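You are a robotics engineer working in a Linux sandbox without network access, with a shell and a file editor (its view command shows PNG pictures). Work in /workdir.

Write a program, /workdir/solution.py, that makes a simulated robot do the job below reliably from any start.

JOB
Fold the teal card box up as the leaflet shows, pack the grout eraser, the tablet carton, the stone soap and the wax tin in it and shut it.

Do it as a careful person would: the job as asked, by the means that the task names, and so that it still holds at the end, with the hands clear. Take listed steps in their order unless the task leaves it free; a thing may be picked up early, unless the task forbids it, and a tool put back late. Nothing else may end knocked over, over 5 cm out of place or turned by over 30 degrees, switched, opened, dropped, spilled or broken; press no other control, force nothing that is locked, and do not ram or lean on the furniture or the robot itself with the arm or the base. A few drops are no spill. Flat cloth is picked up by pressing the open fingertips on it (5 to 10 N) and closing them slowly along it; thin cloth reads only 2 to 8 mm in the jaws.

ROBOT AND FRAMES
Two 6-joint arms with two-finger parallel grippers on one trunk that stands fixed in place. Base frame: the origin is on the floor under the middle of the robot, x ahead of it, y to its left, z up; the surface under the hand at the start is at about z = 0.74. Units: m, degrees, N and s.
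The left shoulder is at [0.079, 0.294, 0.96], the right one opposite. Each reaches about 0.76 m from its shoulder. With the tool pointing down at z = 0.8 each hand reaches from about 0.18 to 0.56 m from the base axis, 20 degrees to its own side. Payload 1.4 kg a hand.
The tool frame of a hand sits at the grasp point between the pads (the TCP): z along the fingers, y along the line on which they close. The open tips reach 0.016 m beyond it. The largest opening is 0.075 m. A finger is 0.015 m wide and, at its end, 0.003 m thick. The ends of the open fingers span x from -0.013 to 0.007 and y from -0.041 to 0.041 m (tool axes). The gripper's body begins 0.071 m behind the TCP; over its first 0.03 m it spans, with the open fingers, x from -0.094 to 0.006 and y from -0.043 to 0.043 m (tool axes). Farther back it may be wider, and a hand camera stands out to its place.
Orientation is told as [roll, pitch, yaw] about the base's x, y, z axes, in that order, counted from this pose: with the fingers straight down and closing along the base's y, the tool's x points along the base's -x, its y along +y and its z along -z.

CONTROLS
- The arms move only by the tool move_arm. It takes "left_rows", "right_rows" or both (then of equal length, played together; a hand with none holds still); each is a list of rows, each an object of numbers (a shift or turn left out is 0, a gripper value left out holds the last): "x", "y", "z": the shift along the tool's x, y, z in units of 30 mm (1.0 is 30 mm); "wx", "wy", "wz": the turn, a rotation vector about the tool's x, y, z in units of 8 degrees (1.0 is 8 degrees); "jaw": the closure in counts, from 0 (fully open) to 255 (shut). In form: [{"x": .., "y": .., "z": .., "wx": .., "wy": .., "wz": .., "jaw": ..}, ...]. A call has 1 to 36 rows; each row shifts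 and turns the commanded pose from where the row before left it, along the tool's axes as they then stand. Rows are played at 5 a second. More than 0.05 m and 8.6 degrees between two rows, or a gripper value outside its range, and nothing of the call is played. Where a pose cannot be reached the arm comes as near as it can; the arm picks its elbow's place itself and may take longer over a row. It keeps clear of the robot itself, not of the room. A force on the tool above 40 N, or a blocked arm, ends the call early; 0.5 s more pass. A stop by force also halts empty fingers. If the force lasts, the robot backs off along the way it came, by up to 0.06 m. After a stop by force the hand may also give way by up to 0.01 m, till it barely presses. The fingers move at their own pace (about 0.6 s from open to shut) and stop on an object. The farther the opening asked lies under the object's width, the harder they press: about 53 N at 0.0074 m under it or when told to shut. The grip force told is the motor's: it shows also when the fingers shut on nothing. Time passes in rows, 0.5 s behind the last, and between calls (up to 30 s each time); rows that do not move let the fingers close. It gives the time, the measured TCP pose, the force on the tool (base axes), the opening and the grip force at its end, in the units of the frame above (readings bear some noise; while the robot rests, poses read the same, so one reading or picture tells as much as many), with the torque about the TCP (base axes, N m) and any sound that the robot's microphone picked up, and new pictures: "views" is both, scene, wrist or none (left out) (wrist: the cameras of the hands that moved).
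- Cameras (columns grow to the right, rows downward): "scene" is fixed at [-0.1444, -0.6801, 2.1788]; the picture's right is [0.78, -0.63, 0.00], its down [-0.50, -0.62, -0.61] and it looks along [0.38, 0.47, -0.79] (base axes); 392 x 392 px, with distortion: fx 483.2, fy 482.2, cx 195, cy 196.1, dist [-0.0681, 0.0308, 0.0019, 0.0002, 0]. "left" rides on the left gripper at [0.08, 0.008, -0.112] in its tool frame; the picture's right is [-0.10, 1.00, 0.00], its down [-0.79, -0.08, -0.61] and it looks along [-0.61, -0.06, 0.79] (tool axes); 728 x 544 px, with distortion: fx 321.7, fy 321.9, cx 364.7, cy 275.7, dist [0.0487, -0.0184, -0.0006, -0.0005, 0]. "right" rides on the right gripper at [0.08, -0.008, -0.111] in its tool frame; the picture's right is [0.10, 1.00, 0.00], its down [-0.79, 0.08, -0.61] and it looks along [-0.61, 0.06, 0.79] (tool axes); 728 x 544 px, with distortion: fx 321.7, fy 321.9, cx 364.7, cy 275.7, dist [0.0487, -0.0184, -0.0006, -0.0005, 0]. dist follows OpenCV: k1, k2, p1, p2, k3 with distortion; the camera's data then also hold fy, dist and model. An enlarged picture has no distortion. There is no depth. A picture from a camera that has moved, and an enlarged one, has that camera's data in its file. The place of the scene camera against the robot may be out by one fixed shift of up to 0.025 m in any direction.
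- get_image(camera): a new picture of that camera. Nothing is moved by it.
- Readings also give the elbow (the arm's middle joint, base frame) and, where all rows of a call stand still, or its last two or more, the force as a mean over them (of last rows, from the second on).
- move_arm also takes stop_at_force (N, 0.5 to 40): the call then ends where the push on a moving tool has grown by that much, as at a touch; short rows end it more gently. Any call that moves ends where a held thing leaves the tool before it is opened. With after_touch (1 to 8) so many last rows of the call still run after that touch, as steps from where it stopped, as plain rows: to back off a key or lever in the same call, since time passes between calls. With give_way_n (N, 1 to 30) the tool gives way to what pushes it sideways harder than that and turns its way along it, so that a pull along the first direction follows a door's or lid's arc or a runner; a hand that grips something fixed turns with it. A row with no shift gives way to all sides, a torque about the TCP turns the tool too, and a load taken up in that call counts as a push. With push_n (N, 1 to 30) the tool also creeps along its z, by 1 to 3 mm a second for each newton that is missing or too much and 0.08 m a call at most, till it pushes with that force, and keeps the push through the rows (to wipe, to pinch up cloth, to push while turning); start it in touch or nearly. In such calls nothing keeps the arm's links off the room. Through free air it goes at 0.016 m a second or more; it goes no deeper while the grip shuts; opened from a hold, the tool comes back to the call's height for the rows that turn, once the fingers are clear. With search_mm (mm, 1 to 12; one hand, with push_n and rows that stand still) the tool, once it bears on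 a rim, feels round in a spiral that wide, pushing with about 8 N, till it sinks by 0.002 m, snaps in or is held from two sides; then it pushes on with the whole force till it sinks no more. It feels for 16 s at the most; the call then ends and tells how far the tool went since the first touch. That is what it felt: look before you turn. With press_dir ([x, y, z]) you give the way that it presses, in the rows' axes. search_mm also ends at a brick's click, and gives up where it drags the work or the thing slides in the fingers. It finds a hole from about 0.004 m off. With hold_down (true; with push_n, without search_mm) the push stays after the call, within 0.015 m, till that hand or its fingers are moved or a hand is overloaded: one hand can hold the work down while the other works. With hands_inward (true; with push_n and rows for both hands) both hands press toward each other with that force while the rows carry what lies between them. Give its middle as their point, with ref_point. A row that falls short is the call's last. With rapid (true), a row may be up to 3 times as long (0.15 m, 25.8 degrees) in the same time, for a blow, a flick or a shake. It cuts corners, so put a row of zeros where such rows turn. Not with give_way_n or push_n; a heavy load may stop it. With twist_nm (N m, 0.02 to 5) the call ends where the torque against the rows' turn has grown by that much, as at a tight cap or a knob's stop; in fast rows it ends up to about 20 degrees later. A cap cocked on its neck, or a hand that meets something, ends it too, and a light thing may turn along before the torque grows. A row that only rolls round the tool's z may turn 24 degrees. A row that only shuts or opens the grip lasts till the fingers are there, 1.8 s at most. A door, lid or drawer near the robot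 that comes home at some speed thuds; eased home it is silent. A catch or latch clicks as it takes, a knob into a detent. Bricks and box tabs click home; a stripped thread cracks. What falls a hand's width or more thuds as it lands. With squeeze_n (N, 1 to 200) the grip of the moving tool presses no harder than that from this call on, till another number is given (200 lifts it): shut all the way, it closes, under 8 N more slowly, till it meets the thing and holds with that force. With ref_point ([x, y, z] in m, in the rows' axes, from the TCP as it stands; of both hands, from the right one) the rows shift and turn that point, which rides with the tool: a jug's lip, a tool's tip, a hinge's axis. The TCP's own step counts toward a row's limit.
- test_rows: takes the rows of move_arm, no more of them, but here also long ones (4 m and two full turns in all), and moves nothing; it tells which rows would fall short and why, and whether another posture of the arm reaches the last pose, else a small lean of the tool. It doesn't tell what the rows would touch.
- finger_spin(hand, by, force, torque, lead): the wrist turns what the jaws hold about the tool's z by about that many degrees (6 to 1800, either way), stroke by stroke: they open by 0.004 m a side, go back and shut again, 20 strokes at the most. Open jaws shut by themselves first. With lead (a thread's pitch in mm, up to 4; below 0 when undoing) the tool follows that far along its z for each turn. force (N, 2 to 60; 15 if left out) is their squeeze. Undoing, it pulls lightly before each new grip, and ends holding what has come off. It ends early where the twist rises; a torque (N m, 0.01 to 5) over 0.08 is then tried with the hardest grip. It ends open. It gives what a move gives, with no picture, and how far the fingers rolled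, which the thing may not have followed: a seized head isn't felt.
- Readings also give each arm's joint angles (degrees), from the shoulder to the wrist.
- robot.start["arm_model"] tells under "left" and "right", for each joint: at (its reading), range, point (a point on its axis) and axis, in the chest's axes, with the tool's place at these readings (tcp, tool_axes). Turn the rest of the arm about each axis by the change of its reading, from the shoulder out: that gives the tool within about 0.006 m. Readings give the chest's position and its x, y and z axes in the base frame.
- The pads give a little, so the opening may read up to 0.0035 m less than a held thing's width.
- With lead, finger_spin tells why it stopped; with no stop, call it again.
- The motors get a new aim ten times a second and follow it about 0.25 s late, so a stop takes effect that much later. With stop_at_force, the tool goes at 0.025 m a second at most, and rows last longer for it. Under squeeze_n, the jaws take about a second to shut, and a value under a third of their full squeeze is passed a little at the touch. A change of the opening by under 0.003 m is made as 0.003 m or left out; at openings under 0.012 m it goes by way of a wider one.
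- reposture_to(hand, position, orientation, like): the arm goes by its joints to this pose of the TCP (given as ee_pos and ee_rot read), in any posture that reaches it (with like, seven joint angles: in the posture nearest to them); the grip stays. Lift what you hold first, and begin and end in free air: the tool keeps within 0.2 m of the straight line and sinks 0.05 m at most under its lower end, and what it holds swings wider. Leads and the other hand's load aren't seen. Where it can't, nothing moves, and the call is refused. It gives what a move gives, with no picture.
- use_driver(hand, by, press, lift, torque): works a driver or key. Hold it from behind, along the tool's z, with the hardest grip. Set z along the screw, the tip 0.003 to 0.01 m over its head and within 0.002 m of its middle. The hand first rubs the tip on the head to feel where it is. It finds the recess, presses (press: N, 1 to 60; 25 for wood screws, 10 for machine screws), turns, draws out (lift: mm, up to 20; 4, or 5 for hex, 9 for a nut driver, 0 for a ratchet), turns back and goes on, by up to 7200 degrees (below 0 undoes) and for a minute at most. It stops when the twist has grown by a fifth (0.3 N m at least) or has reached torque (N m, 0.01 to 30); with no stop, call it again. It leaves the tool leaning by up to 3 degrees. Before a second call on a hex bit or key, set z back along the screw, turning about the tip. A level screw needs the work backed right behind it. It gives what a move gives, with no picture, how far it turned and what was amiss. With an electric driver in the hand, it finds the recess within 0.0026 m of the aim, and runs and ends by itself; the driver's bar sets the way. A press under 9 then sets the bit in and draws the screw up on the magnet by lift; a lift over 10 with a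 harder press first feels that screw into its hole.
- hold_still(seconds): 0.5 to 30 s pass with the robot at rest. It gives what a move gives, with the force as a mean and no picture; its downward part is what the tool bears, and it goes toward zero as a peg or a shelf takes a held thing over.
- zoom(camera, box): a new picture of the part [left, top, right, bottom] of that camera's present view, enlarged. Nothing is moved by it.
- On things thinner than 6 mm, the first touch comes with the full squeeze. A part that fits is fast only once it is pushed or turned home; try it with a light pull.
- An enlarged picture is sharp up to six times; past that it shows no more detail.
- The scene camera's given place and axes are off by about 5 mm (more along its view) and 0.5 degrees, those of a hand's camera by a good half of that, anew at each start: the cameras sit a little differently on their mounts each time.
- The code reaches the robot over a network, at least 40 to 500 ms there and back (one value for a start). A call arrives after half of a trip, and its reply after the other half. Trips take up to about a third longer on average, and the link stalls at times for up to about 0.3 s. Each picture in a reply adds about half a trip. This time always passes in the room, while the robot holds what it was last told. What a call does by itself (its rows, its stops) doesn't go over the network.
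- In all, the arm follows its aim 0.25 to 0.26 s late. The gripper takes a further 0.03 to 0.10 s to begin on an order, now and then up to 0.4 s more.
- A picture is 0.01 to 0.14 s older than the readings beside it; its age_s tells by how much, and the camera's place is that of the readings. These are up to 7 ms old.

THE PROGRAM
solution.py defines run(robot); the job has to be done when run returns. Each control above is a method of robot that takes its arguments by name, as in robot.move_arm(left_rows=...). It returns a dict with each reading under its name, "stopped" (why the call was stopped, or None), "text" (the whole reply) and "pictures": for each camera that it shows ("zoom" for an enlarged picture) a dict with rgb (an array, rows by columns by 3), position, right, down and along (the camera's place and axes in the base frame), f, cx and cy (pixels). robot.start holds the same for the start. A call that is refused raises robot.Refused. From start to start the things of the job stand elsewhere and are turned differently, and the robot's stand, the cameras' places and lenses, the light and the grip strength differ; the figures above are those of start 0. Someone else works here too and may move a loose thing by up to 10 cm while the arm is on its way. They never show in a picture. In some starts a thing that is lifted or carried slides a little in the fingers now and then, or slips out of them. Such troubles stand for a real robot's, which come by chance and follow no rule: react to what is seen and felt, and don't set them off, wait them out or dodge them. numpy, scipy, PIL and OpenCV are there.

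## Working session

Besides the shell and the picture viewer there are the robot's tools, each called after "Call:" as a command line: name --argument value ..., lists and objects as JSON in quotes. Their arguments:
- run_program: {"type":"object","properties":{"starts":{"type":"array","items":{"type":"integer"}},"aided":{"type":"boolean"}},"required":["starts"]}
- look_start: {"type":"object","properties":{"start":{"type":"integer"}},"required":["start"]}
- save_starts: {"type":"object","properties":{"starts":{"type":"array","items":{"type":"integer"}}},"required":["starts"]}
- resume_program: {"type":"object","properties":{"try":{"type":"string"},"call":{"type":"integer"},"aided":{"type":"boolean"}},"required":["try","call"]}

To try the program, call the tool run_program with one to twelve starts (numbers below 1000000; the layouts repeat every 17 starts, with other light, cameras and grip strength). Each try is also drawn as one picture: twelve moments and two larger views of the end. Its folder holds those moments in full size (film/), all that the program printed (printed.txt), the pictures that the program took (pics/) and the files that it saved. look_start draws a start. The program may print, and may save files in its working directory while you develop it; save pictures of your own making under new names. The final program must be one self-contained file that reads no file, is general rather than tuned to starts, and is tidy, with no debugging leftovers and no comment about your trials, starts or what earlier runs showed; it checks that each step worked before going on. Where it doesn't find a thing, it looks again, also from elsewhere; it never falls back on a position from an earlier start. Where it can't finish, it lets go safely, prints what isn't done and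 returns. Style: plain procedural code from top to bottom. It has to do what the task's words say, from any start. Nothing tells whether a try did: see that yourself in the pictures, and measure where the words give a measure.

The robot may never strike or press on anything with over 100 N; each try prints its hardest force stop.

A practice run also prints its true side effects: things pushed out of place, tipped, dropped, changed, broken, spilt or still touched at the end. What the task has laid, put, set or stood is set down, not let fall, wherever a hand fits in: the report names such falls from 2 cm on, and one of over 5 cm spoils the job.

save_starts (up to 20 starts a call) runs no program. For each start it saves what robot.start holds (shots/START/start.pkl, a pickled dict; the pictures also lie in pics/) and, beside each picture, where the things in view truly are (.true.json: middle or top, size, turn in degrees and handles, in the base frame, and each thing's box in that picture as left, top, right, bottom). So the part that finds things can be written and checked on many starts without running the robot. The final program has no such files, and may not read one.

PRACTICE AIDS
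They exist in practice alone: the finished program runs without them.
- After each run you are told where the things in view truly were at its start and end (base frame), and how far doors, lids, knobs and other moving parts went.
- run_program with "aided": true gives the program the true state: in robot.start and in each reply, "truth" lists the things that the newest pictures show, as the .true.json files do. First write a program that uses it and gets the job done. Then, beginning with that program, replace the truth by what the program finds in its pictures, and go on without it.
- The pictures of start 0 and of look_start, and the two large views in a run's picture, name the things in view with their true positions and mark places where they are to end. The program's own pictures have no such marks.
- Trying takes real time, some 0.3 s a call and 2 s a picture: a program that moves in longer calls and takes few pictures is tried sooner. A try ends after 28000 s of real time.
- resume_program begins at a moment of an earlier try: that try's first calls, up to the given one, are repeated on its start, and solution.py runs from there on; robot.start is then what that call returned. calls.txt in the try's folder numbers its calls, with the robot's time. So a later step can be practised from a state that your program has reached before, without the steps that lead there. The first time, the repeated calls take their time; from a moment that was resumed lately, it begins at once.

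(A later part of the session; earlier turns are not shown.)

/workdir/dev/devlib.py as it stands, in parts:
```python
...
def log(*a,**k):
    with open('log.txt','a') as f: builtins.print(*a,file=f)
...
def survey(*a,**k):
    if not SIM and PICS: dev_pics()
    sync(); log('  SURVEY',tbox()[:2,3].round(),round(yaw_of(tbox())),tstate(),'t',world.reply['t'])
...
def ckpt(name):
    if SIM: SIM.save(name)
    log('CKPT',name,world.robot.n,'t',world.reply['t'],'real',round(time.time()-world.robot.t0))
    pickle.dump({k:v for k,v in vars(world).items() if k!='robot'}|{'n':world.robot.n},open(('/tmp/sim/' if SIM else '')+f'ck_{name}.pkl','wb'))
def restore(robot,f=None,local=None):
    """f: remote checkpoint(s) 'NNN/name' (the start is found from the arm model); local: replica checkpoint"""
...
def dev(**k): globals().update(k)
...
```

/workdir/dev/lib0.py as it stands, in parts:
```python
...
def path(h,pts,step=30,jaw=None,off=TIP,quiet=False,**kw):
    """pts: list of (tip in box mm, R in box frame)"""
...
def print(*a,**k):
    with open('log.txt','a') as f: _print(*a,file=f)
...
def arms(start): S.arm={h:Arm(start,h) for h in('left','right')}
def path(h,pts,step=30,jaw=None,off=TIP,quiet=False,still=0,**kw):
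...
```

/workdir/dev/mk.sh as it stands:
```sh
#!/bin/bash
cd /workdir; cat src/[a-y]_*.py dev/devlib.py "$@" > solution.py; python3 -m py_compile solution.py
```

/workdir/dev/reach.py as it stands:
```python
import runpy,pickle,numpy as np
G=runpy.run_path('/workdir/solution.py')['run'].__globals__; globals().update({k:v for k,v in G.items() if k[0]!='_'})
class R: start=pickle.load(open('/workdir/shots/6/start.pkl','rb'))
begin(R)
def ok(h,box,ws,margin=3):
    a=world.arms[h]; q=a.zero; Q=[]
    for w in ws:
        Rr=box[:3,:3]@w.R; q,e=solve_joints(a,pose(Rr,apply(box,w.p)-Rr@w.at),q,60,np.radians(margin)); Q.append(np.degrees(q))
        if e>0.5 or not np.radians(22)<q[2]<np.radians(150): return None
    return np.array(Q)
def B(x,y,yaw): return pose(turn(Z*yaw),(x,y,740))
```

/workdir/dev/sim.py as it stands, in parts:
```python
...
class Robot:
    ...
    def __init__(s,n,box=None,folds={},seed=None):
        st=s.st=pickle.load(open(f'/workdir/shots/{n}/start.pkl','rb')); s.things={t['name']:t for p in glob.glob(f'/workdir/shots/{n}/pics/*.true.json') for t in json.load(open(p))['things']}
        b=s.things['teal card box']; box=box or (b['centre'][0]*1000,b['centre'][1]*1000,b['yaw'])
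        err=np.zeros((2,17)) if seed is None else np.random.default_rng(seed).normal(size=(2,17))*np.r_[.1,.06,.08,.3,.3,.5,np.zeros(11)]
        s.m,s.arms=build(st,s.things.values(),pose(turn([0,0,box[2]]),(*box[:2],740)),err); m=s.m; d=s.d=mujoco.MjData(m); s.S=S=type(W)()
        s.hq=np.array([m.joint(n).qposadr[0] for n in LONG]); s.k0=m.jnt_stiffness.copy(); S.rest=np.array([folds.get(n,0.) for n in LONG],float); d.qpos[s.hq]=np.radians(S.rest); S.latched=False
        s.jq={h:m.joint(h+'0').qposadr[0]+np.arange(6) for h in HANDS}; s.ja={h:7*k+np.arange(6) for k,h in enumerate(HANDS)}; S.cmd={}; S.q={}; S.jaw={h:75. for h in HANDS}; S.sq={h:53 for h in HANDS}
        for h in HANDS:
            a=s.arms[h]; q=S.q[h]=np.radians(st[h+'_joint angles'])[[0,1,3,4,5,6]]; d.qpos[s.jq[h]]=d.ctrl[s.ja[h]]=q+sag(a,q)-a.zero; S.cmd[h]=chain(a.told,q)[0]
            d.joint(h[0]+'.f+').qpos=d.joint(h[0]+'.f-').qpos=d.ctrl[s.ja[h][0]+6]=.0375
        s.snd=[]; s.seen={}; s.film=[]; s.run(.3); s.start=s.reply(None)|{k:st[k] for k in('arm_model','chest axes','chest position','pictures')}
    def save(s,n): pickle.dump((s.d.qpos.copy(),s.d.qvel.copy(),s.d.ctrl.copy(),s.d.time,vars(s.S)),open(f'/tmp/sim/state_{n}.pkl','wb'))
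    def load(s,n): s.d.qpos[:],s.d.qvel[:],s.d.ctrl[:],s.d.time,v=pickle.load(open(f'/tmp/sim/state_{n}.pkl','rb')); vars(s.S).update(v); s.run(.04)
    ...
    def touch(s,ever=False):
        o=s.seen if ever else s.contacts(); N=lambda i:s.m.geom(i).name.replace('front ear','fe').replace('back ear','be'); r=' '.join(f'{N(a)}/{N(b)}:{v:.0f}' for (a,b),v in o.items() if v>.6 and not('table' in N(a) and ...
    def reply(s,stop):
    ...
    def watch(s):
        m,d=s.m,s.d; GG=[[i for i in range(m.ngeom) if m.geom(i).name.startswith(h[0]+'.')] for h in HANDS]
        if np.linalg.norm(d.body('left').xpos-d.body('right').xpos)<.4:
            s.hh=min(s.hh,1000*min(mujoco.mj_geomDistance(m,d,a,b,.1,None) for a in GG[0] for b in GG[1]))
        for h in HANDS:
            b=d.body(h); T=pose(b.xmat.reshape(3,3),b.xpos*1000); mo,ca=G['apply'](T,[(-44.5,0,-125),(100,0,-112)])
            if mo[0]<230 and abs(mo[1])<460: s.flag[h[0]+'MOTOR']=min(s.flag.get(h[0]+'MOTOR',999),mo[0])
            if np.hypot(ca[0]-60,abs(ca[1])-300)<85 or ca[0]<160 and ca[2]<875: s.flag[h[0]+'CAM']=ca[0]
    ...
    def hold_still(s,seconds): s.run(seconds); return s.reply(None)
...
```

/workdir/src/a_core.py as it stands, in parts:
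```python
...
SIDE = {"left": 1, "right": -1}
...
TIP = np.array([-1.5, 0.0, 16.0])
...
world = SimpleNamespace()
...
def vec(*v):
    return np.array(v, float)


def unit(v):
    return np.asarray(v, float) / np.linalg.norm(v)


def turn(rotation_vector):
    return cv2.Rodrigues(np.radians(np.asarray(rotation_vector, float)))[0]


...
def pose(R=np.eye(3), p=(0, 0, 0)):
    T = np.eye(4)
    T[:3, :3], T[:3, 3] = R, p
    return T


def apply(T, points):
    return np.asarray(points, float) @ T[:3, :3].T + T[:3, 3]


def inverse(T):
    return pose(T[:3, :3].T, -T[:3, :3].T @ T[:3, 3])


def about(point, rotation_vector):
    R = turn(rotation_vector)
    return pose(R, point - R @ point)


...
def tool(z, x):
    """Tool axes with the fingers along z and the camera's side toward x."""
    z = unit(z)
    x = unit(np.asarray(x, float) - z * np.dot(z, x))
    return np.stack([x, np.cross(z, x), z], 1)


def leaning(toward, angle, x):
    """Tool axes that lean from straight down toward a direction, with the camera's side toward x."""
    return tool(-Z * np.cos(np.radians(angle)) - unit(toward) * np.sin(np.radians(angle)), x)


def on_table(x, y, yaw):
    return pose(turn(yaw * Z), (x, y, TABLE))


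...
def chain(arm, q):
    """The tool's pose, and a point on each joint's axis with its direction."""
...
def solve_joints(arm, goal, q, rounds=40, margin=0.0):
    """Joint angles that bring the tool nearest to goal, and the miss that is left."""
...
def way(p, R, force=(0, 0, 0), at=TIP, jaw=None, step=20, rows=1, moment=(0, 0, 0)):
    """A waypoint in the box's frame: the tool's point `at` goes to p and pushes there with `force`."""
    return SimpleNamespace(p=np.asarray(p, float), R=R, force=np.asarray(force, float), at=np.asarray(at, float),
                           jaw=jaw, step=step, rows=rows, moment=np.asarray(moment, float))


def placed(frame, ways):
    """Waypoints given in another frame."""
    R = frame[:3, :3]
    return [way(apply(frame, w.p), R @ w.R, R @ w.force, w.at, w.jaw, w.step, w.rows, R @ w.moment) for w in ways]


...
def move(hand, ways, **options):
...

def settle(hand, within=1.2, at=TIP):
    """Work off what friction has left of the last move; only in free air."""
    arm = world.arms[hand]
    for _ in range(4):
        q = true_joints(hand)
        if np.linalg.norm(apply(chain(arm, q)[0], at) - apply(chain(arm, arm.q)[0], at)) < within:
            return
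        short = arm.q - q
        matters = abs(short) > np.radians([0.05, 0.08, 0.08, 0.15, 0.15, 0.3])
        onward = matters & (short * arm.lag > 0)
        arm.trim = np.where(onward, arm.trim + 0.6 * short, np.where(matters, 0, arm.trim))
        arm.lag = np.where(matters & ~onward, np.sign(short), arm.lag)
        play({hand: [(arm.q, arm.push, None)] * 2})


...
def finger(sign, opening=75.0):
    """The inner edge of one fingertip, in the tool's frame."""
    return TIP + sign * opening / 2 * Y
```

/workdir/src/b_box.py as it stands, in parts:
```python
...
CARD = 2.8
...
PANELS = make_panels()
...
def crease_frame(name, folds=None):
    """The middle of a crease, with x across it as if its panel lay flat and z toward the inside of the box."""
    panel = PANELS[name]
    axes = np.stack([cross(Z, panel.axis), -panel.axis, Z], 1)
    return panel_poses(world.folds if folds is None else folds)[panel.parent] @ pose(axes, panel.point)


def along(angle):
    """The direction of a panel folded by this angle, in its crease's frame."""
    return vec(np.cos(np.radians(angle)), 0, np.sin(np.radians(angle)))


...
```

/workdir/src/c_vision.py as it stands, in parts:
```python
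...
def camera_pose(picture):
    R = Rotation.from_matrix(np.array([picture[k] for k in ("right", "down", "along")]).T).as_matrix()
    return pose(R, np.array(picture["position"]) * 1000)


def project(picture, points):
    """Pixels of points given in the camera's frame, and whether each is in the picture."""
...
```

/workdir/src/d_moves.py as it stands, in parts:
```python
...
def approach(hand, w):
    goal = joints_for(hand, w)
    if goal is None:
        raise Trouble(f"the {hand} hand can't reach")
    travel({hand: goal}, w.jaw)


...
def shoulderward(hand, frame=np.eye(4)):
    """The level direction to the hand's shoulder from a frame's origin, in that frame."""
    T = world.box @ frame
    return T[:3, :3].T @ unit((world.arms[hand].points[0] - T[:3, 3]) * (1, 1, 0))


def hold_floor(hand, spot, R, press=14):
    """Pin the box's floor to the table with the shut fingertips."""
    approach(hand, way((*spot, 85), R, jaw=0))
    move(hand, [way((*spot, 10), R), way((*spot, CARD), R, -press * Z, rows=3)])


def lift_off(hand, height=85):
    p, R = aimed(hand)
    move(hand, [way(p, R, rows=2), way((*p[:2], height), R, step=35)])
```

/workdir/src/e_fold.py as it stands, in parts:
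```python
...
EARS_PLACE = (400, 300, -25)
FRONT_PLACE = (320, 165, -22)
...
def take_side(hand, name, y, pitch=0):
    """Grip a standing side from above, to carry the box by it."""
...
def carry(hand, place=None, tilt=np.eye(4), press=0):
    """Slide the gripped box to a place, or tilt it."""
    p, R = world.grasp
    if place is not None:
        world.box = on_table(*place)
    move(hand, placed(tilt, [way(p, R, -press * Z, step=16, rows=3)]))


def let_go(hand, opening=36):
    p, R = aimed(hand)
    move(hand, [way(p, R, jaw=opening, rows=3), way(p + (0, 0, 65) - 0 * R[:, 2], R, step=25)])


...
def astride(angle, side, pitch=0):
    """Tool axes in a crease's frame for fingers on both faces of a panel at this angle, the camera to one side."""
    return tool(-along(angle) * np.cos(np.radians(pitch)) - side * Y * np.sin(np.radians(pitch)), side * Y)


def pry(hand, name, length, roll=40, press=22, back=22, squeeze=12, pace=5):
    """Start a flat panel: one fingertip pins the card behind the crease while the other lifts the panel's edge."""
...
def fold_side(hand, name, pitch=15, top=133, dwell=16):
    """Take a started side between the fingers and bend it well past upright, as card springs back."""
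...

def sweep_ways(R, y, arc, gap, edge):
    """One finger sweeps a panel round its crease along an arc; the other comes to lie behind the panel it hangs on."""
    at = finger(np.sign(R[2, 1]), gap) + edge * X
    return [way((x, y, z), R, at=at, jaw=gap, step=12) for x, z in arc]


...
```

```bash
cd /workdir; python3 - <<'E'
s=open('src/e_fold.py').read()
s=s[:s.index('def sweep_ways')]
s=s.replace('''    move(hand, [way(p, R, jaw=opening, rows=3), way(p + (0, 0, 65) - 0 * R[:, 2], R, step=25)])''','''    move(hand, [way(p, R, jaw=opening, rows=3), way(p - 65 * R[:, 2], R, step=25)])''')
s+='''def pinch_flat(hand, frame, R, edge, arc, gap, squeeze, dwell):
    """One finger sweeps a panel round its crease, the other comes behind the panel it hangs on, and they close."""
    inner, (x, y, _) = np.sign(R[2, 1]), arc[-1]
    ways = [way(p, R, at=edge + inner * gap / 2 * Y, jaw=gap, step=13) for p in arc]
    move(hand, placed(frame, ways))
    move(hand, placed(frame, [way((x, y, CARD / 2), R, at=edge, jaw=0, rows=3), way((x, y, CARD / 2), R, at=edge, rows=2)]),
         squeeze_n=squeeze)
    wait(dwell)
    thickness = world.reply[hand + "_opening"] * 1000
    clear = vec(x, y, gap / 2 - 3)
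    move(hand, placed(frame, [way(clear, R, at=edge, jaw=gap, rows=2), way(clear - 70 * R[:, 2], R, at=edge, step=25)]),
         squeeze_n=200)
    return thickness


def fold_ear(hand, name, pitch=25, gap=34):
    frame = crease_frame(name, {"side" + name[-1]: 84})
    up = np.sign(frame[2, 1]) * Y
    R, edge, top = tool(-up + np.tan(np.radians(pitch)) * X, -X), vec(4, 0, -16), 18 * up
    arc = [top + (x, 0, z) for x, z in ((26, -28), (26, 0), (20, 22), (2, 31), (-42, 31))]
    approach(hand, placed(frame, [way(arc[0] + 50 * up, R, at=edge + np.sign(R[2, 1]) * gap / 2 * Y, jaw=gap)])[0])
    return pinch_flat(hand, frame, R, edge, arc, gap, 20, 2)


def chain_way(y, z, lean, opening, force=(0, 0), **more):
    """The right hand's inner fingertip at a point of the front wall's path."""
    R = leaning(-Y, lean, -X)
    return way((10, y, z), R, (0, *force), finger(np.sign(R[1, 1]), opening), opening, **more)


def start_front():
    """The left hand tips the box up so that the right can get a finger under the front and bend it up."""
    take_side("left", "side-", 15, -15)
    carry("left", tilt=about(vec(0, 66.5, 0), -14 * X))
    approach("right", chain_way(-185, 45, 48, 0))
    move("right", [chain_way(-168, 22, 48, 0), chain_way(-138, 18, 48, 0)])
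    carry("left", press=12)
    move("right", [chain_way(-130, 45, 42, 0, (1.5, 2)), chain_way(-108, 70, 38, 0, (2.5, 2)),
                   chain_way(-78, 76, 34, 0, (4, 0))])
    wait(2)
    move("right", [chain_way(-125, 52, 40, 0), chain_way(-175, 60, 40, 0), chain_way(-185, 120, 30, 0, step=30)])


def lock_front():
    """Push the front over the ears, press its inner wall down and pinch it till the tabs click."""
    hold_floor("left", (0, 28), leaning(Y, 38, -X))
    approach("right", chain_way(-165, 75, 32, 0))
    move("right", [chain_way(-140, 42, 32, 0), chain_way(-112, 70, 32, 0, (2.5, 2)), chain_way(-75, 88, 30, 0, (3.5, 0))])
    move("right", [chain_way(-40, 80, 26, 20, (3, -2.5)), chain_way(-28, 62, 22, 50, (1, -5)),
                   chain_way(-27, 48, 20, 50, (0, -7))])
    move("right", [chain_way(-32, 32, 15, 40, (0, -8), rows=2), chain_way(-43, 22, 8, 27, (0, -6), rows=2),
                   chain_way(-53, 17, 0, 16, (0, -4), rows=2), chain_way(-63, 17, 0, 0, (0, -4), rows=3)])
    let_go("right")
    lift_off("left")


def side_holder(hand):
    """Pin the floor, leaning out to the hand's own side and away from the lid."""
    out = -SIDE[hand] * X
    hold_floor(hand, 5 * out[:2] + (0, 0), leaning(out - 0.5 * Y, 35, out - 0.5 * Y), 16)


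def wing_way(name, back, radius, below, rows=1):
    """The shut fingers under a wing, as the back wall rises."""
    frame, out = crease_frame(name, {"back": back}), (1 if name[-1] == "+" else -1) * X
    R = turn(back * X) @ tool(turn(-back * X) @ -unit(out * 1.1 + Z), -Y)
    up = np.sign(crease_frame(name, {"back": 90})[2, 1])
    return way(apply(frame, (radius, -20 * up, -below)), R, rows=rows)


def fold_wing(hand, name, start, gap=32):
    """Raise the back wall by a wing, then sweep the wing in and pinch it flat."""
    move(hand, [wing_way(name, back, 18, np.interp(back, (12, 80), (28, 8))) for back in np.linspace(start, 82, 6)[1:]])
    frame = crease_frame(name, {"back": 88, "lid": 10})
    up = np.sign(frame[2, 1]) * Y
    R = tool(-up - 1.2 * X, X)
    arc = [-20 * up + (x, 0, z) for x, z in ((27, -8), (27, 8), (20, 24), (4, 29), (-32, 29))]
    return pinch_flat(hand, frame, R, vec(-7, 0, 16), arc, gap, 30, 6)


def fold_flap(hand="left"):
    frame = crease_frame("flap")
    side = np.sign(shoulderward(hand, frame)[1])
    R = astride(0, side, 10)
    approach(hand, placed(frame, [way(75 * X, R, jaw=50)])[0])
    move(hand, placed(frame, [way(16 * X, R, step=15), way(16 * X, R, jaw=0, rows=3)]))
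    low = crease_frame("flap", world.folds | {"back": world.folds["back"] - 6, "lid": world.folds["lid"] - 6})
    move(hand, placed(low, [way(along(a) * 16, astride(a, side, 10), moment=-3 * a * Y) for a in np.linspace(10, 125, 12)]))
    wait(8)
    R = astride(68, side, 10)
    move(hand, placed(frame, [way(along(a) * 16, astride(a, side, 10)) for a in (110, 90, 68)]
                      + [way(along(68) * 16, R, jaw=40, rows=2), way(along(68) * 75, R, step=25)]))


def pinch_flap(hand="left", gap=28):
    frame = crease_frame("flap")
    R = astride(12, np.sign(shoulderward(hand, frame)[1]), 10)
    arc = [vec(x, 0, z) for x, z in ((40, 22), (10, 24), (-26, 26))]
    approach(hand, placed(frame, [way((70, 0, 22), R, at=finger(np.sign(R[2, 1]), gap), jaw=gap)])[0])
    return pinch_flat(hand, frame, R, TIP, arc, gap, 30, 6)
'''
open('src/e_fold.py','w').write(s)
s=open('src/a_core.py').read()
s=s.replace('''def settle(''','''def wait(seconds):
    world.reply = world.robot.hold_still(seconds=seconds)


def settle(''')
open('src/a_core.py','w').write(s)
E
cat > dev/k1.py <<'E'
def run(robot):
    restore(robot); survey()
    for name in ('side+','side-'):
        pry('left',name,45); survey()
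        fold_side('left',name); survey()
    ckpt('sides')
    take_side('left','side+',0); carry('left',EARS_PLACE); let_go('left'); survey(); ckpt('s2')
E
dev/mk.sh dev/k1.py && python3 dev/sim.py 1 335 340 -82 | cut -c1-230
```

```text
  SURVEY [335. 340.] -82 box 0,0,0 z-0 t0  t 2.6
3 pry l [99 0 7] e[1 -2 -1] r[0 0 0] F[1 1 3] w75 g0 | box 0,-0,0 z-0 t0  | stone soap/tray:1 grout eraser/tray:1
5 pry l [99 0 1] e[0 2 0] r[0 0 0] F[0 0 19] w67 g12 | box 1,-0,0 z-0 t0  | table/l.f-:86 l.f+/floor:29 l.f-/side+:16
6 pry l [63 0 3] e[-16 2 -18] r[2 5 -1] F[-1 -1 16] w-1 g12 | box 1,-1,0 z-0 t0 side+:17 | table/l.f-:6 l.f+/floor:86 l.f-/side+:47 l.f-/floor:13
7 pry l [63 0 48] e[1 0 0] r[0 0 0] F[0 -1 -3] w75 g0 | box -2,-1,-0 z-0 t0 side+:17 | l.f+/floor:12
  SURVEY [334. 342.] -82 box 0,0,0 z-0 t0 side+:17 t 12.8
9 fold_side l [72 0 17] e[-7 11 9] r[1 0 2] F[-6 -3 14] w3 g53 | box 2,10,1 z-0 t0 side+:133 | l.f-/side+:63 l.f+/side+:62
11 fold_side l [93 0 81] e[1 1 1] r[0 0 0] F[0 0 -3] w30 g0 | box 0,4,-1 z-0 t0 side+:78 | l.f+/side+:187 l.f-/side+:172 inner/fe+:1 back/be+:2 l.f-2/side+:149 l.f+2/side+:155
  SURVEY [338. 342.] -83 box 0,0,0 z-0 t0 side+:78 t 40.1
13 pry l [-99 0 7] e[0 -2 -1] r[0 0 0] F[-1 1 3] w75 g0 | box 0,-0,0 z-0 t0 side+:78 | 
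15 pry l [-99 0 1] e[-1 2 0] r[0 0 0] F[-1 0 19] w66 g12 | box -2,-0,-0 z-0 t0 side+:78 | table/l.f+:15 l.f-/floor:20 l.f+/side-:13
16 pry l [-64 0 3] e[15 2 -18] r[1 -4 1] F[1 -1 16] w-1 g12 | box 1,-1,-0 z-0 t0 side-:17 side+:78 | table/l.f+:5 l.f+/side-:33 l.f-/floor:77 l.f+/floor:17
17 pry l [-64 0 48] e[-1 0 0] r[0 0 0] F[0 -1 -3] w75 g0 | box 4,-1,0 z-0 t0 side-:17 side+:78 | l.f-/floor:12
  SURVEY [337. 338.] -82 box 0,0,0 z-0 t0 side-:17 side+:78 t 50.5
19 fold_side l [-72 0 17] e[6 10 8] r[1 1 -2] F[6 -3 14] w3 g53 | box -3,9,-1 z-0 t0 side-:134 side+:78 | l.f+/side-:63 l.f-/side-:68
21 fold_side l [-93 0 81] e[-1 1 1] r[0 0 0] F[0 0 -3] w30 g0 | box -1,4,1 z-0 t0 side-:78 side+:78 | l.f+/side-:140 l.f-/side-:86 inner/fe-:2 back/be-:3 front/fe-:1 top/fe-:1 l.f-2/side-:51 l.f+2/side-:134
  SURVEY [341. 340.] -81 box 0,0,0 z-0 t0 side-:78 side+:78 t 77.8
CKPT sides 21 t 77.8 real 10
23 take_side l [89 0 15] e[0 -1 -1] r[0 0 0] F[1 1 3] w3 g53 | box -0,0,-0 z-0 t0 side-:78 side+:78 | l.f+/side+:25 l.f-/side+:26 l.f+2/side+:28 l.f-2/side+:27
24 carry l [89 0 15] e[-1 1 0] r[0 0 0] F[-2 -1 2] w3 g53 | box -0,3,-0 z0 t0 side-:78 side+:78 | l.f+/side+:30 l.f+2/side+:29 l.f-/side+:33 l.f-2/side+:29
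25 let_go l [103 0 79] e[0 0 0] r[0 0 0] F[-2 0 2] w36 g0 | box -0,2,-0 z-0 t0 side-:78 side+:78 | l.f+/side+:28 l.f+2/side+:29 l.f-/side+:27 l.f-2/side+:29
  SURVEY [401. 302.] -25 box 0,0,0 z-0 t0 side-:78 side+:78 t 86.6
CKPT s2 25 t 86.6 real 11
 sim 87 s real 11 s
```

```bash
cd /workdir; cat > dev/k2.py <<'E'
def run(robot):
    restore(robot,local='s2'); survey()
    hold_floor('right',(0,-145),leaning(-Y,45,-X))
    dev(SPLIT=2,VIEW=dict(eye=(.5,-.6,1),at=(0,-40,30),span=420))
    for name in ('front ear+','front ear-'):
        log('thick',fold_ear('left',name)); survey()
    lift_off('right'); ckpt('ears')
E
dev/mk.sh dev/k2.py && python3 dev/sim.py 1 335 340 -82 | cut -c1-250
```

```text
  SURVEY [401. 302.] -25 box 0,0,0 z-0 t0 side-:78 side+:78 t 86.6
27 hold_floor r [0 -145 3] e[-2 -4 1] r[-1 1 0] F[0 -10 22] w-2 g40 | box 0,0,0 z0 t0 side-:78 side+:78 | stone soap/tray:1 grout eraser/tray:1 r.f+/inner:21
29 pinch_flat l [91 -89 43] e[5 0 2] r[0 -1 0] F[3 0 -2] w34 g0 | box -0,1,0 z-0 t0 side-:78 fe+:13 side+:85 | r.f+/inner:20 l.f-2/fe+:2 hh35
30 pinch_flat l [60 -65 46] e[5 -5 2] r[-1 -1 0] F[4 -1 -3] w34 g1 | box -0,1,0 z0 t0 side-:78 fe+:75 side+:89 | l.f-2/fe+:5 r.f+/inner:17 hh39
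31 pinch_flat l [60 -21 46] e[-2 -16 5] r[-3 1 0] F[-2 -4 5] w34 g2 | box -1,1,0 z-0 t0 side-:78 fe+:127 side+:85 | l.f-2/fe+:9 r.f+/inner:17 l.f+/side+:2 hh0
32 pinch_flat l [89 -21 43] e[1 -14 6] r[-3 0 1] F[-2 -3 5] w3 g20 | box -1,1,0 z-0 t0 side-:78 fe+:180 side+:84 | l.f+/side+:14 l.f-2/fe+:11 r.f+/inner:17 l.f+/fe+:10 l.f-/fe+:14 l.f+2/side+:10
34 pinch_flat l [84 8 107] e[0 2 1] r[0 0 0] F[-1 0 -1] w34 g0 | box -1,2,1 z0 t0 side-:78 fe+:96 side+:78 | l.f+/side+:25 l.f+2/side+:19 l.f+/fe+:9 l.f-/fe+:20 l.f-2/fe+:15 r.f+/inner:19 l.f-/side+:14 l.f-2/side+:5
thick 2.8044464539149443
  SURVEY [400. 305.] -25 box 0,0,0 z0 t0 side-:78 fe+:96 side+:78 t 105.0
 sim 105 s real 3 sTraceback (most recent call last):
  File "/workdir/dev/sim.py", line 141, in <module>
    try: G['run'](r)
         ~~~~~~~~^^^
  File "/workdir/solution.py", line 936, in run
    log('thick',fold_ear('left',name)); survey()
                ~~~~~~~~^^^^^^^^^^^^^
  File "/workdir/solution.py", line 746, in fold_ear
    approach(hand, placed(frame, [way(arc[0] + 50 * up, R, at=edge + np.sign(R[2, 1]) * gap / 2 * Y, jaw=gap)])[0])
    ~~~~~~~~^^^^^^^^^^^^^^^^^^^^^^^^^^^^^^^^^^^^^^^^^^^^^^^^^^^^^^^^^^^^^^^^^^^^^^^^^^^^^^^^^^^^^^^^^^^^^^^^^^^^^^^
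  File "/workdir/solution.py", line 570, in approach
    raise Trouble(f"the {hand} hand can't reach")
<run_path>.Trouble: the left hand can't reach
```

View /workdir/dev/o.png

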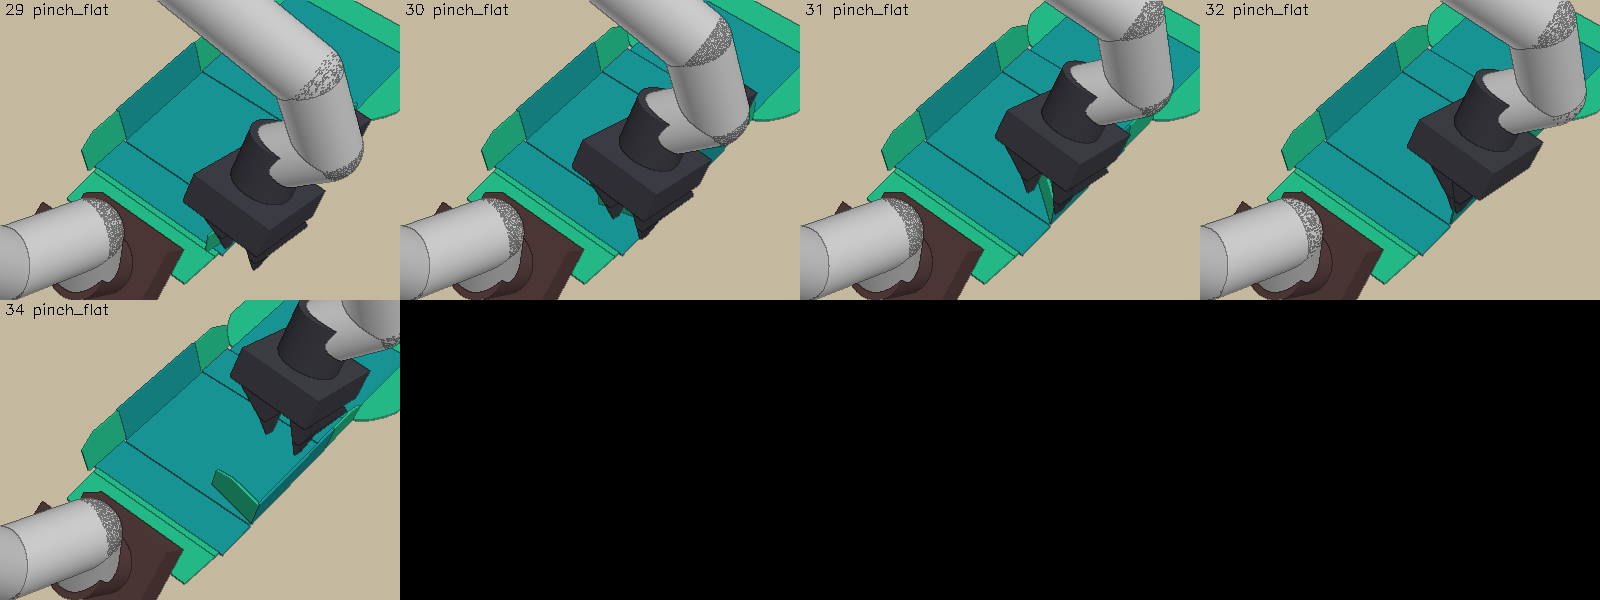

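```bash
cd /workdir; cat > dev/lay2.py <<'E'
import sys; sys.path.insert(0,'dev')
from reach import *
ims=[]
for n in range(17):
    st=pickle.load(open(f'shots/{n}/start.pkl','rb')); p=st['pictures']['scene']
    xs,ys=np.meshgrid(np.arange(800,100,-4.),np.arange(800,-450,-4.),indexing='ij')
    px,ok_=project(p,apply(inverse(camera_pose(p)),np.stack([xs,ys,xs*0+740],-1)))
    im=cv2.remap(p['rgb'],px[...,0].astype('f4'),px[...,1].astype('f4'),cv2.INTER_LINEAR); im=np.clip(im*(150/np.percentile(im,80)),0,255).astype('u1').copy()
    for pl,c in (((335,340,-82),(255,0,0)),((385,325,-8),(255,255,0))):
        for P in PANELS.values():
            q=apply(on_table(*pl),np.c_[P.outline,P.outline[:,0]*0]); cv2.polylines(im,[np.c_[(800-q[:,1])/4,(800-q[:,0])/4].astype('i4')],True,c,1)
    cv2.putText(im,str(n),(3,14),0,.5,(255,255,255),1); ims.append(im)
ims+=[ims[0]*0]*3
cv2.imwrite('dev/o2.png',np.vstack([np.hstack(ims[i:i+4]) for i in range(0,20,4)])[...,::-1])
E
python3 dev/lay2.py
```

```text
(no output)
```

View /workdir/dev/o2.png

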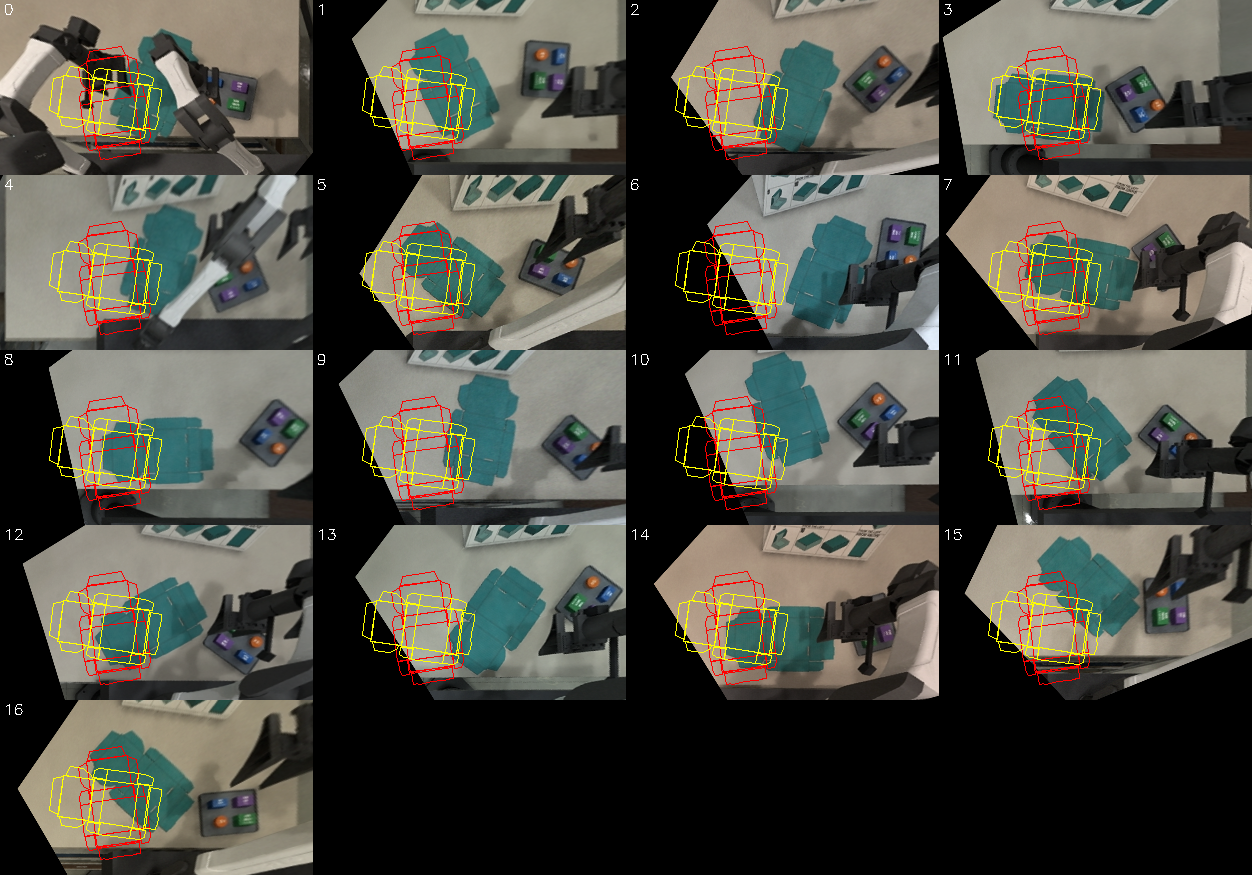

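```bash
cd /workdir; sed -i 's/^EARS_PLACE = .*/EARS_PLACE = (385, 290, -8)\nLIFTING_PLACE = (375, 225, -15)/; s/^WINGS_PLACE = .*/WINGS_PLACE = (345, 170, -85)/' src/e_fold.py
python3 - <<'E'
s=open('/workdir/src/e_fold.py').read()
s=s.replace('''    carry("left", tilt=about(vec(0, 66.5, 0), -14 * X))
''','''    tilt = about(vec(0, 66.5, 0), -14 * X)
    carry("left", tilt=tilt)
    carry("left", LIFTING_PLACE, tilt)
''')
open('/workdir/src/e_fold.py','w').write(s)
s=open('/workdir/dev/sim.py').read()
s=s.replace("mujoco.mj_geomDistance(m,d,a,b,.1,None) for a in GG[0] for b in GG[1]))","mujoco.mj_geomDistance(m,d,a,b,.1,None) or 1 for a in GG[0] for b in GG[1]))")
s=s.replace("' '.join(f'{N(a)}/{N(b)}:{v:.0f}' for (a,b),v in o.items() if v>.6 and","' '.join(f'{N(a)}/{N(b)}:{v:.0f}' for (a,b),v in o.items() if v>.6 and N(b)!='tray' and")
open('/workdir/dev/sim.py','w').write(s)
E
cat > dev/k2.py <<'E'
def run(robot):
    restore(robot,local='sides'); survey(); dev(QUIET=1)
    take_side('left','side+',0); carry('left',EARS_PLACE); let_go('left'); survey()
    hold_floor('right',(0,-145),leaning(-Y,45,-X))
    for name in ('front ear+','front ear-'):
        log('thick',fold_ear('left',name)); survey()
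    lift_off('right'); ckpt('ears')
    dev(QUIET=0,SPLIT=1,VIEW=dict(eye=(1,-.3,.35),at=(0,-40,50),span=400))
    start_front(); carry('left',FRONT_PLACE); let_go('left'); survey(); ckpt('started')
E
dev/mk.sh dev/k2.py && python3 dev/sim.py 1 335 340 -82 | cut -c1-280
```

```text
  SURVEY [341. 340.] -81 box 0,0,0 z-0 t0 side-:78 side+:78 t 77.8
  SURVEY [385. 293.] -8 box 0,0,0 z-0 t0 side-:78 side+:78 t 87.0
thick 2.8520253150219412
  SURVEY [383. 295.] -7 box 0,0,0 z-0 t0 side-:78 fe+:95 side+:78 t 103.8
 sim 104 s real 3 sTraceback (most recent call last):
  File "/workdir/dev/sim.py", line 141, in <module>
    try: G['run'](r)
         ~~~~~~~~^^^
  File "/workdir/solution.py", line 939, in run
    log('thick',fold_ear('left',name)); survey()
                ~~~~~~~~^^^^^^^^^^^^^
  File "/workdir/solution.py", line 747, in fold_ear
    approach(hand, placed(frame, [way(arc[0] + 50 * up, R, at=edge + np.sign(R[2, 1]) * gap / 2 * Y, jaw=gap)])[0])
    ~~~~~~~~^^^^^^^^^^^^^^^^^^^^^^^^^^^^^^^^^^^^^^^^^^^^^^^^^^^^^^^^^^^^^^^^^^^^^^^^^^^^^^^^^^^^^^^^^^^^^^^^^^^^^^^
  File "/workdir/solution.py", line 570, in approach
    raise Trouble(f"the {hand} hand can't reach")
<run_path>.Trouble: the left hand can't reach
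```

View /workdir/dev/o.png

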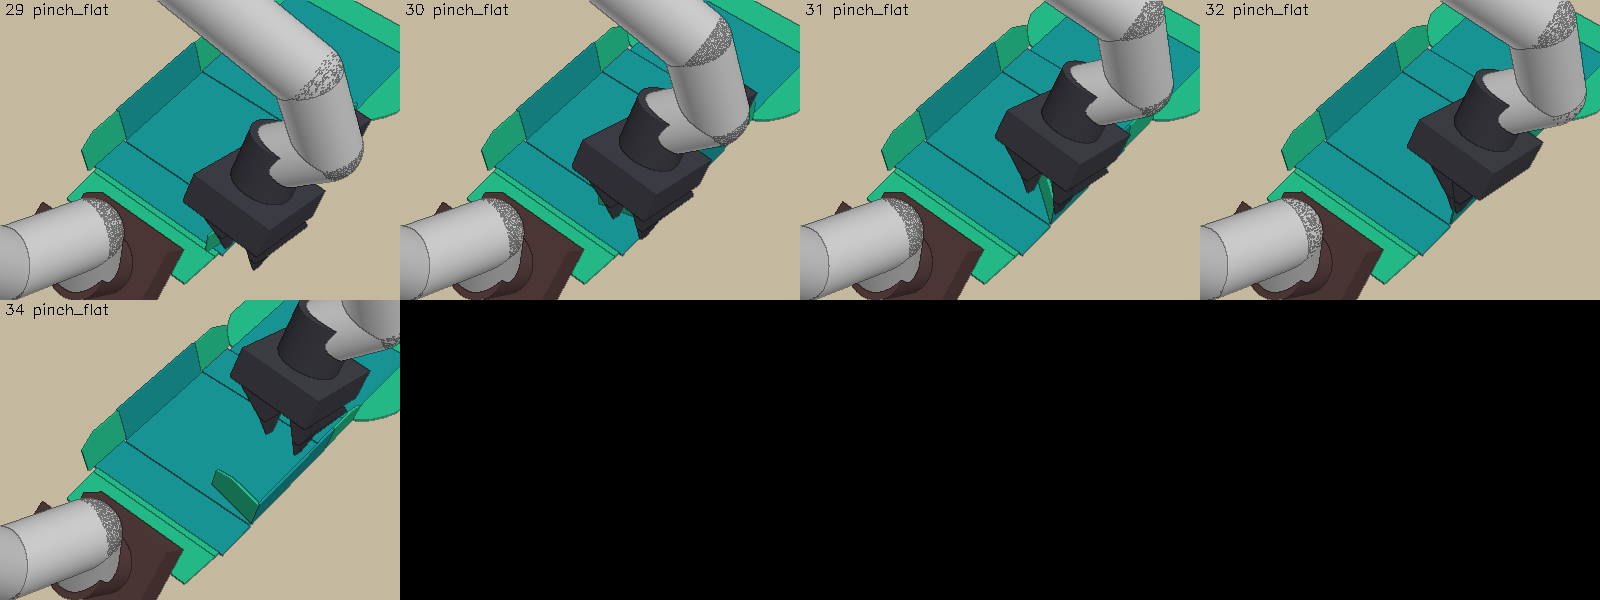

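```bash
cd /workdir; cat >> dev/reach.py <<'E'
def J(h,box,w):
    a=world.arms[h]; L=a.limits.copy(); a.limits=np.radians([[-170,170],[-88,118],[2,175],[-170,170],[-30,210],[-270,270]]); R=box[:3,:3]@w.R
    q,e=solve_joints(a,pose(R,apply(box,w.p)-R@w.at),a.zero,100); a.limits=L; T=chain(a,q)[0]
    return ' '.join(f'{x:4.0f}'+('!' if not l[0]+.05<np.radians(x)<l[1]-.05 else ' ') for x,l in zip(np.degrees(q),L))+f' e{e:.0f} mot{apply(T,(-44.5,0,-125))[0]:.0f} cam{apply(T,(100,0,-112)).round()}'
E
python3 - <<'E'
import sys; sys.path.insert(0,'/workdir/dev')
from reach import *
for pl in ((385,290,-8),(420,290,-8),(385,250,0),(420,290,10)):
  for name in ('front ear-',):
    for pitch in (25,10,0):
        frame=crease_frame(name,{'side'+name[-1]:84}); up=np.sign(frame[2,1])*Y; R=tool(-up+np.tan(np.radians(pitch))*X,-X)
        for p in ((26,0,-28),(-42,0,31)):
            print(pl,pitch,J('left',B(*pl),placed(frame,[way(p+up*18,R,at=vec(4,np.sign(R[2,1])*17,-16))])[0]))
E
```

```text
(385, 290, -8) 25   19     4   160     6    66   -78  e0 mot226 cam[251. 347. 824.]
(385, 290, -8) 25   -0    14   144    20    64   -99  e0 mot294 cam[319. 407. 830.]
(385, 290, -8) 10   32     6   157     8    83   -66  e0 mot222 cam[246. 332. 855.]
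(385, 290, -8) 10   10    13   146    15    80   -88  e0 mot290 cam[313. 391. 862.]
(385, 290, -8) 0   39    11   153    11    93   -59  e0 mot220 cam[242. 317. 873.]
(385, 290, -8) 0   16    15   146    14    91   -82  e0 mot288 cam[309. 376. 880.]
(420, 290, -8) 25   16    10   153     8    66   -81  e0 mot261 cam[286. 347. 824.]
(420, 290, -8) 25   -0    20   136    23    64   -99  e0 mot329 cam[354. 407. 830.]
(420, 290, -8) 10   27    12   150    10    82   -71  e0 mot257 cam[281. 332. 855.]
(420, 290, -8) 10    8    19   138    18    80   -90  e0 mot325 cam[348. 391. 862.]
(420, 290, -8) 0   33    16   147    13    92   -65  e0 mot255 cam[277. 317. 873.]
(420, 290, -8) 0   14    20   137    17    90   -84  e0 mot323 cam[344. 376. 880.]
(385, 250, 0) 25   35     9   155    -3    72   -54  e0 mot237 cam[245. 288. 824.]
(385, 250, 0) 25   12    13   146    10    67   -77  e0 mot296 cam[303. 356. 830.]
(385, 250, 0) 10   43    14   147     8    86   -47  e0 mot237 cam[241. 272. 855.]
(385, 250, 0) 10   22    16   142    13    83   -68  e0 mot296 cam[300. 340. 862.]
(385, 250, 0) 0   47    20   140    17    94   -43  e0 mot238 cam[239. 257. 873.]
(385, 250, 0) 0   27    19   139    17    92   -63  e0 mot297 cam[298. 325. 880.]
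(420, 290, 10) 25   25    15   147    -1    73   -53  e0 mot289 cam[275. 303. 824.]
(420, 290, 10) 25    6    18   139    11    68   -73  e0 mot335 cam[321. 380. 830.]
(420, 290, 10) 10   32    20   138    11    86   -48  e0 mot295 cam[275. 287. 855.]
(420, 290, 10) 10   14    21   134    16    83   -66  e0 mot341 cam[321. 364. 862.]
(420, 290, 10) 0   36    25   131    20    94   -44  e0 mot299 cam[275. 271. 873.]
(420, 290, 10) 0   19    25   130    21    93   -62  e0 mot345 cam[321. 348. 880.]
```

```bash
cd /workdir; sed -i 's/^EARS_PLACE = .*/EARS_PLACE = (415, 290, 0)/; s/^LIFTING_PLACE = .*/LIFTING_PLACE = (385, 225, -12)/' src/e_fold.py; sed -i 's/^ELBOW = .*/ELBOW = np.radians([20, 155])/' src/d_moves.py; sed -i "s/take_side('left','side+',0)/take_side('left','side-',0)/" dev/k2.py
dev/mk.sh dev/k2.py && python3 dev/sim.py 1 335 340 -82 | cut -c1-280
```

```text
  SURVEY [341. 340.] -81 box 0,0,0 z-0 t0 side-:78 side+:78 t 77.8
  SURVEY [414. 289.] 0 box 0,0,0 z-0 t0 side-:78 side+:78 t 86.4
thick 2.8891285240931293
  SURVEY [412. 291.] 0 box 0,0,0 z0 t0 side-:78 fe+:95 side+:78 t 103.2
thick 2.8101716396557106
  SURVEY [417. 293.] -1 box 0,0,0 z-0 t0 fe-:96 side-:78 fe+:95 side+:78 t 114.8
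CKPT ears 38 t 116.9 real 5
40 take_side l [-89 15 15] e[0 0 0] r[0 0 0] F[-1 1 4] w36 g0 | box -0,-0,-0 z-0 t0 fe-:96 side-:78 fe+:95 side+:78 | l.f+/side-:28 l.f-/side-:27 l.f-2/side-:29 l.f+2/side-:29 r.f+/inner:57 l.f-2/fe+:12 l.f+/side+:28 l.f-/fe+:15 l.f+/fe+:16 l.f-2/side+:11 l.f+2/side+:9 l.f-/side+
41 take_side l [-89 15 15] e[0 0 0] r[0 0 0] F[-1 1 4] w3 g53 | box -0,-0,-0 z-0 t0 fe-:96 side-:78 fe+:95 side+:78 | l.f+/side-:23 l.f+2/side-:27 l.f-/side-:27 l.f-2/side-:23 l.f-2/be-:9 l.f+2/be-:9
42 carry l [-89 20 27] e[1 1 9] r[0 0 1] F[-5 2 13] w3 g53 | box 1,4,1 z25 t14 back:3 fe-:96 side-:78 lid:11 fe+:95 side+:77 | l.f+/side-:24 l.f+2/side-:30 l.f+2/be-:13 l.f-/side-:28 l.f-2/side-:24 l.f-2/be-:10 back/be+:6 back/be-:7
43 carry l [-89 20 27] e[10 12 1] r[3 -2 0] F[3 3 -1] w3 g53 | box 10,16,0 z16 t9 back:3 fe-:96 side-:76 lid:6 fe+:95 side+:78 | l.f+/side-:24 l.f+2/side-:30 l.f+2/be-:15 l.f-/side-:30 l.f-2/side-:26 l.f-2/be-:18 back/be+:13 back/be-:11
45 start_front r [10 -168 22] e[-1 0 -2] r[0 0 0] F[-2 -4 4] w-3 g38 | box 9,13,-0 z16 t9 back:3 fe-:96 side-:76 lid:7 fe+:95 side+:78 | l.f+/side-:27 l.f+2/side-:31 l.f+2/be-:6 l.f-/side-:28 l.f-2/side-:28 l.f-2/be-:9 back/be+:5 back/be-:2
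46 start_front r [10 -138 18] e[-1 1 1] r[0 0 0] F[-2 -4 4] w-3 g38 | box 9,12,-0 z16 t9 back:3 fe-:96 side-:76 lid:7 fe+:95 side+:78 | l.f+/side-:27 l.f+2/side-:30 l.f+2/be-:5 l.f-/side-:28 l.f-2/side-:28 l.f-2/be-:9 back/be+:4
47 carry l [-89 15 15] e[3 6 2] r[0 0 2] F[0 5 10] w3 g53 | box 3,10,2 z4 t2 back:-2 front:10 inner:6 fe-:96 side-:79 fe+:95 side+:78 top:6 | l.f+/side-:28 l.f+2/side-:30 l.f+2/be-:11 l.f-/side-:33 l.f-2/side-:28 l.f-2/be-:10 back/be+:5 back/be-:3 r.f+/inner:4
48 start_front r [10 -130 45] e[-3 5 8] r[1 0 1] F[-1 -2 -2] w-3 g38 | box 3,11,3 z9 t5 front:27 inner:11 fe-:96 side-:83 fe+:95 side+:78 top:13 | l.f+/side-:20 l.f+2/side-:32 l.f+2/be-:11 l.f-/side-:28 l.f-2/side-:29 l.f-2/be-:9 r.f+/inner:2
49 start_front r [10 -108 70] e[-7 5 6] r[1 0 1] F[-3 -6 1] w-3 g39 | box 3,11,3 z10 t6 front:50 inner:9 fe-:96 side-:84 fe+:95 side+:78 top:11 | l.f+/side-:19 l.f+2/side-:33 l.f+2/be-:12 l.f-/side-:32 l.f-2/side-:28 l.f-2/be-:5 r.f+/inner:2 r.f-/inner:3
50 start_front r [10 -78 76] e[0 3 3] r[1 0 0] F[-2 -7 3] w-3 g39 | box 3,11,3 z1 t1 front:66 inner:13 fe-:96 side-:78 fe+:95 side+:78 top:17 | l.f+/side-:24 l.f+2/side-:32 l.f+2/be-:12 l.f-/side-:35 l.f-2/side-:29 r.f-/inner:4 l.f-2/be-:4
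52 start_front r [10 -125 52] e[1 -2 -2] r[0 0 0] F[2 3 -3] w-3 g38 | box 3,11,3 z1 t0 front:37 fe-:96 side-:78 fe+:95 side+:78 top:3 | l.f+/side-:24 l.f+2/side-:33 l.f+2/be-:12 l.f-/side-:34 l.f-2/side-:30 r.f-/inner:4 l.f-2/be-:3 r.f+/inner:2
53 start_front r [10 -175 60] e[1 -1 0] r[0 0 0] F[2 4 -4] w-3 g38 | box 4,10,2 z0 t0 front:35 fe-:96 side-:78 fe+:95 side+:78 top:2 | l.f+/side-:17 l.f+2/side-:31 l.f+2/be-:11 l.f-/side-:27 l.f-2/side-:30
54 start_front r [10 -185 120] e[1 1 3] r[0 0 0] F[0 0 -2] w-3 g38 | box 4,10,2 z0 t0 front:35 fe-:96 side-:78 fe+:95 side+:78 top:2 | l.f+/side-:17 l.f+2/side-:31 l.f+2/be-:11 l.f-/side-:27 l.f-2/side-:29
55 carry l [-89 15 15] e[2 4 -1] r[1 0 0] F[3 0 -6] w3 g53 | box 1,3,-0 z1 t0 front:35 fe-:96 side-:78 fe+:95 side+:78 top:2 | l.f+/side-:23 l.f+2/side-:31 l.f+2/be-:19 l.f-/side-:39 l.f-2/side-:29 l.f-2/be-:14
56 let_go l [-89 15 15] e[1 3 -1] r[1 0 0] F[3 0 -6] w36 g0 | box 1,3,-0 z-0 t0 front:35 fe-:96 side-:78 fe+:95 side+:78 top:2 | l.f+/side-:22 l.f+2/side-:27 l.f+2/be-:6 l.f-/side-:26 l.f-2/side-:21 l.f-2/be-:8
57 let_go l [-102 32 77] e[1 1 0] r[0 0 0] F[1 -2 -6] w36 g0 | box 1,3,-0 z-0 t0 front:35 fe-:96 side-:78 fe+:95 side+:78 top:2 | 
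  SURVEY [322. 167.] -22 box 0,0,0 z-0 t0 front:35 fe-:96 side-:78 fe+:95 side+:78 top:2 t 144.5
CKPT started 57 t 144.5 real 9
 sim 145 s real 9 s
```

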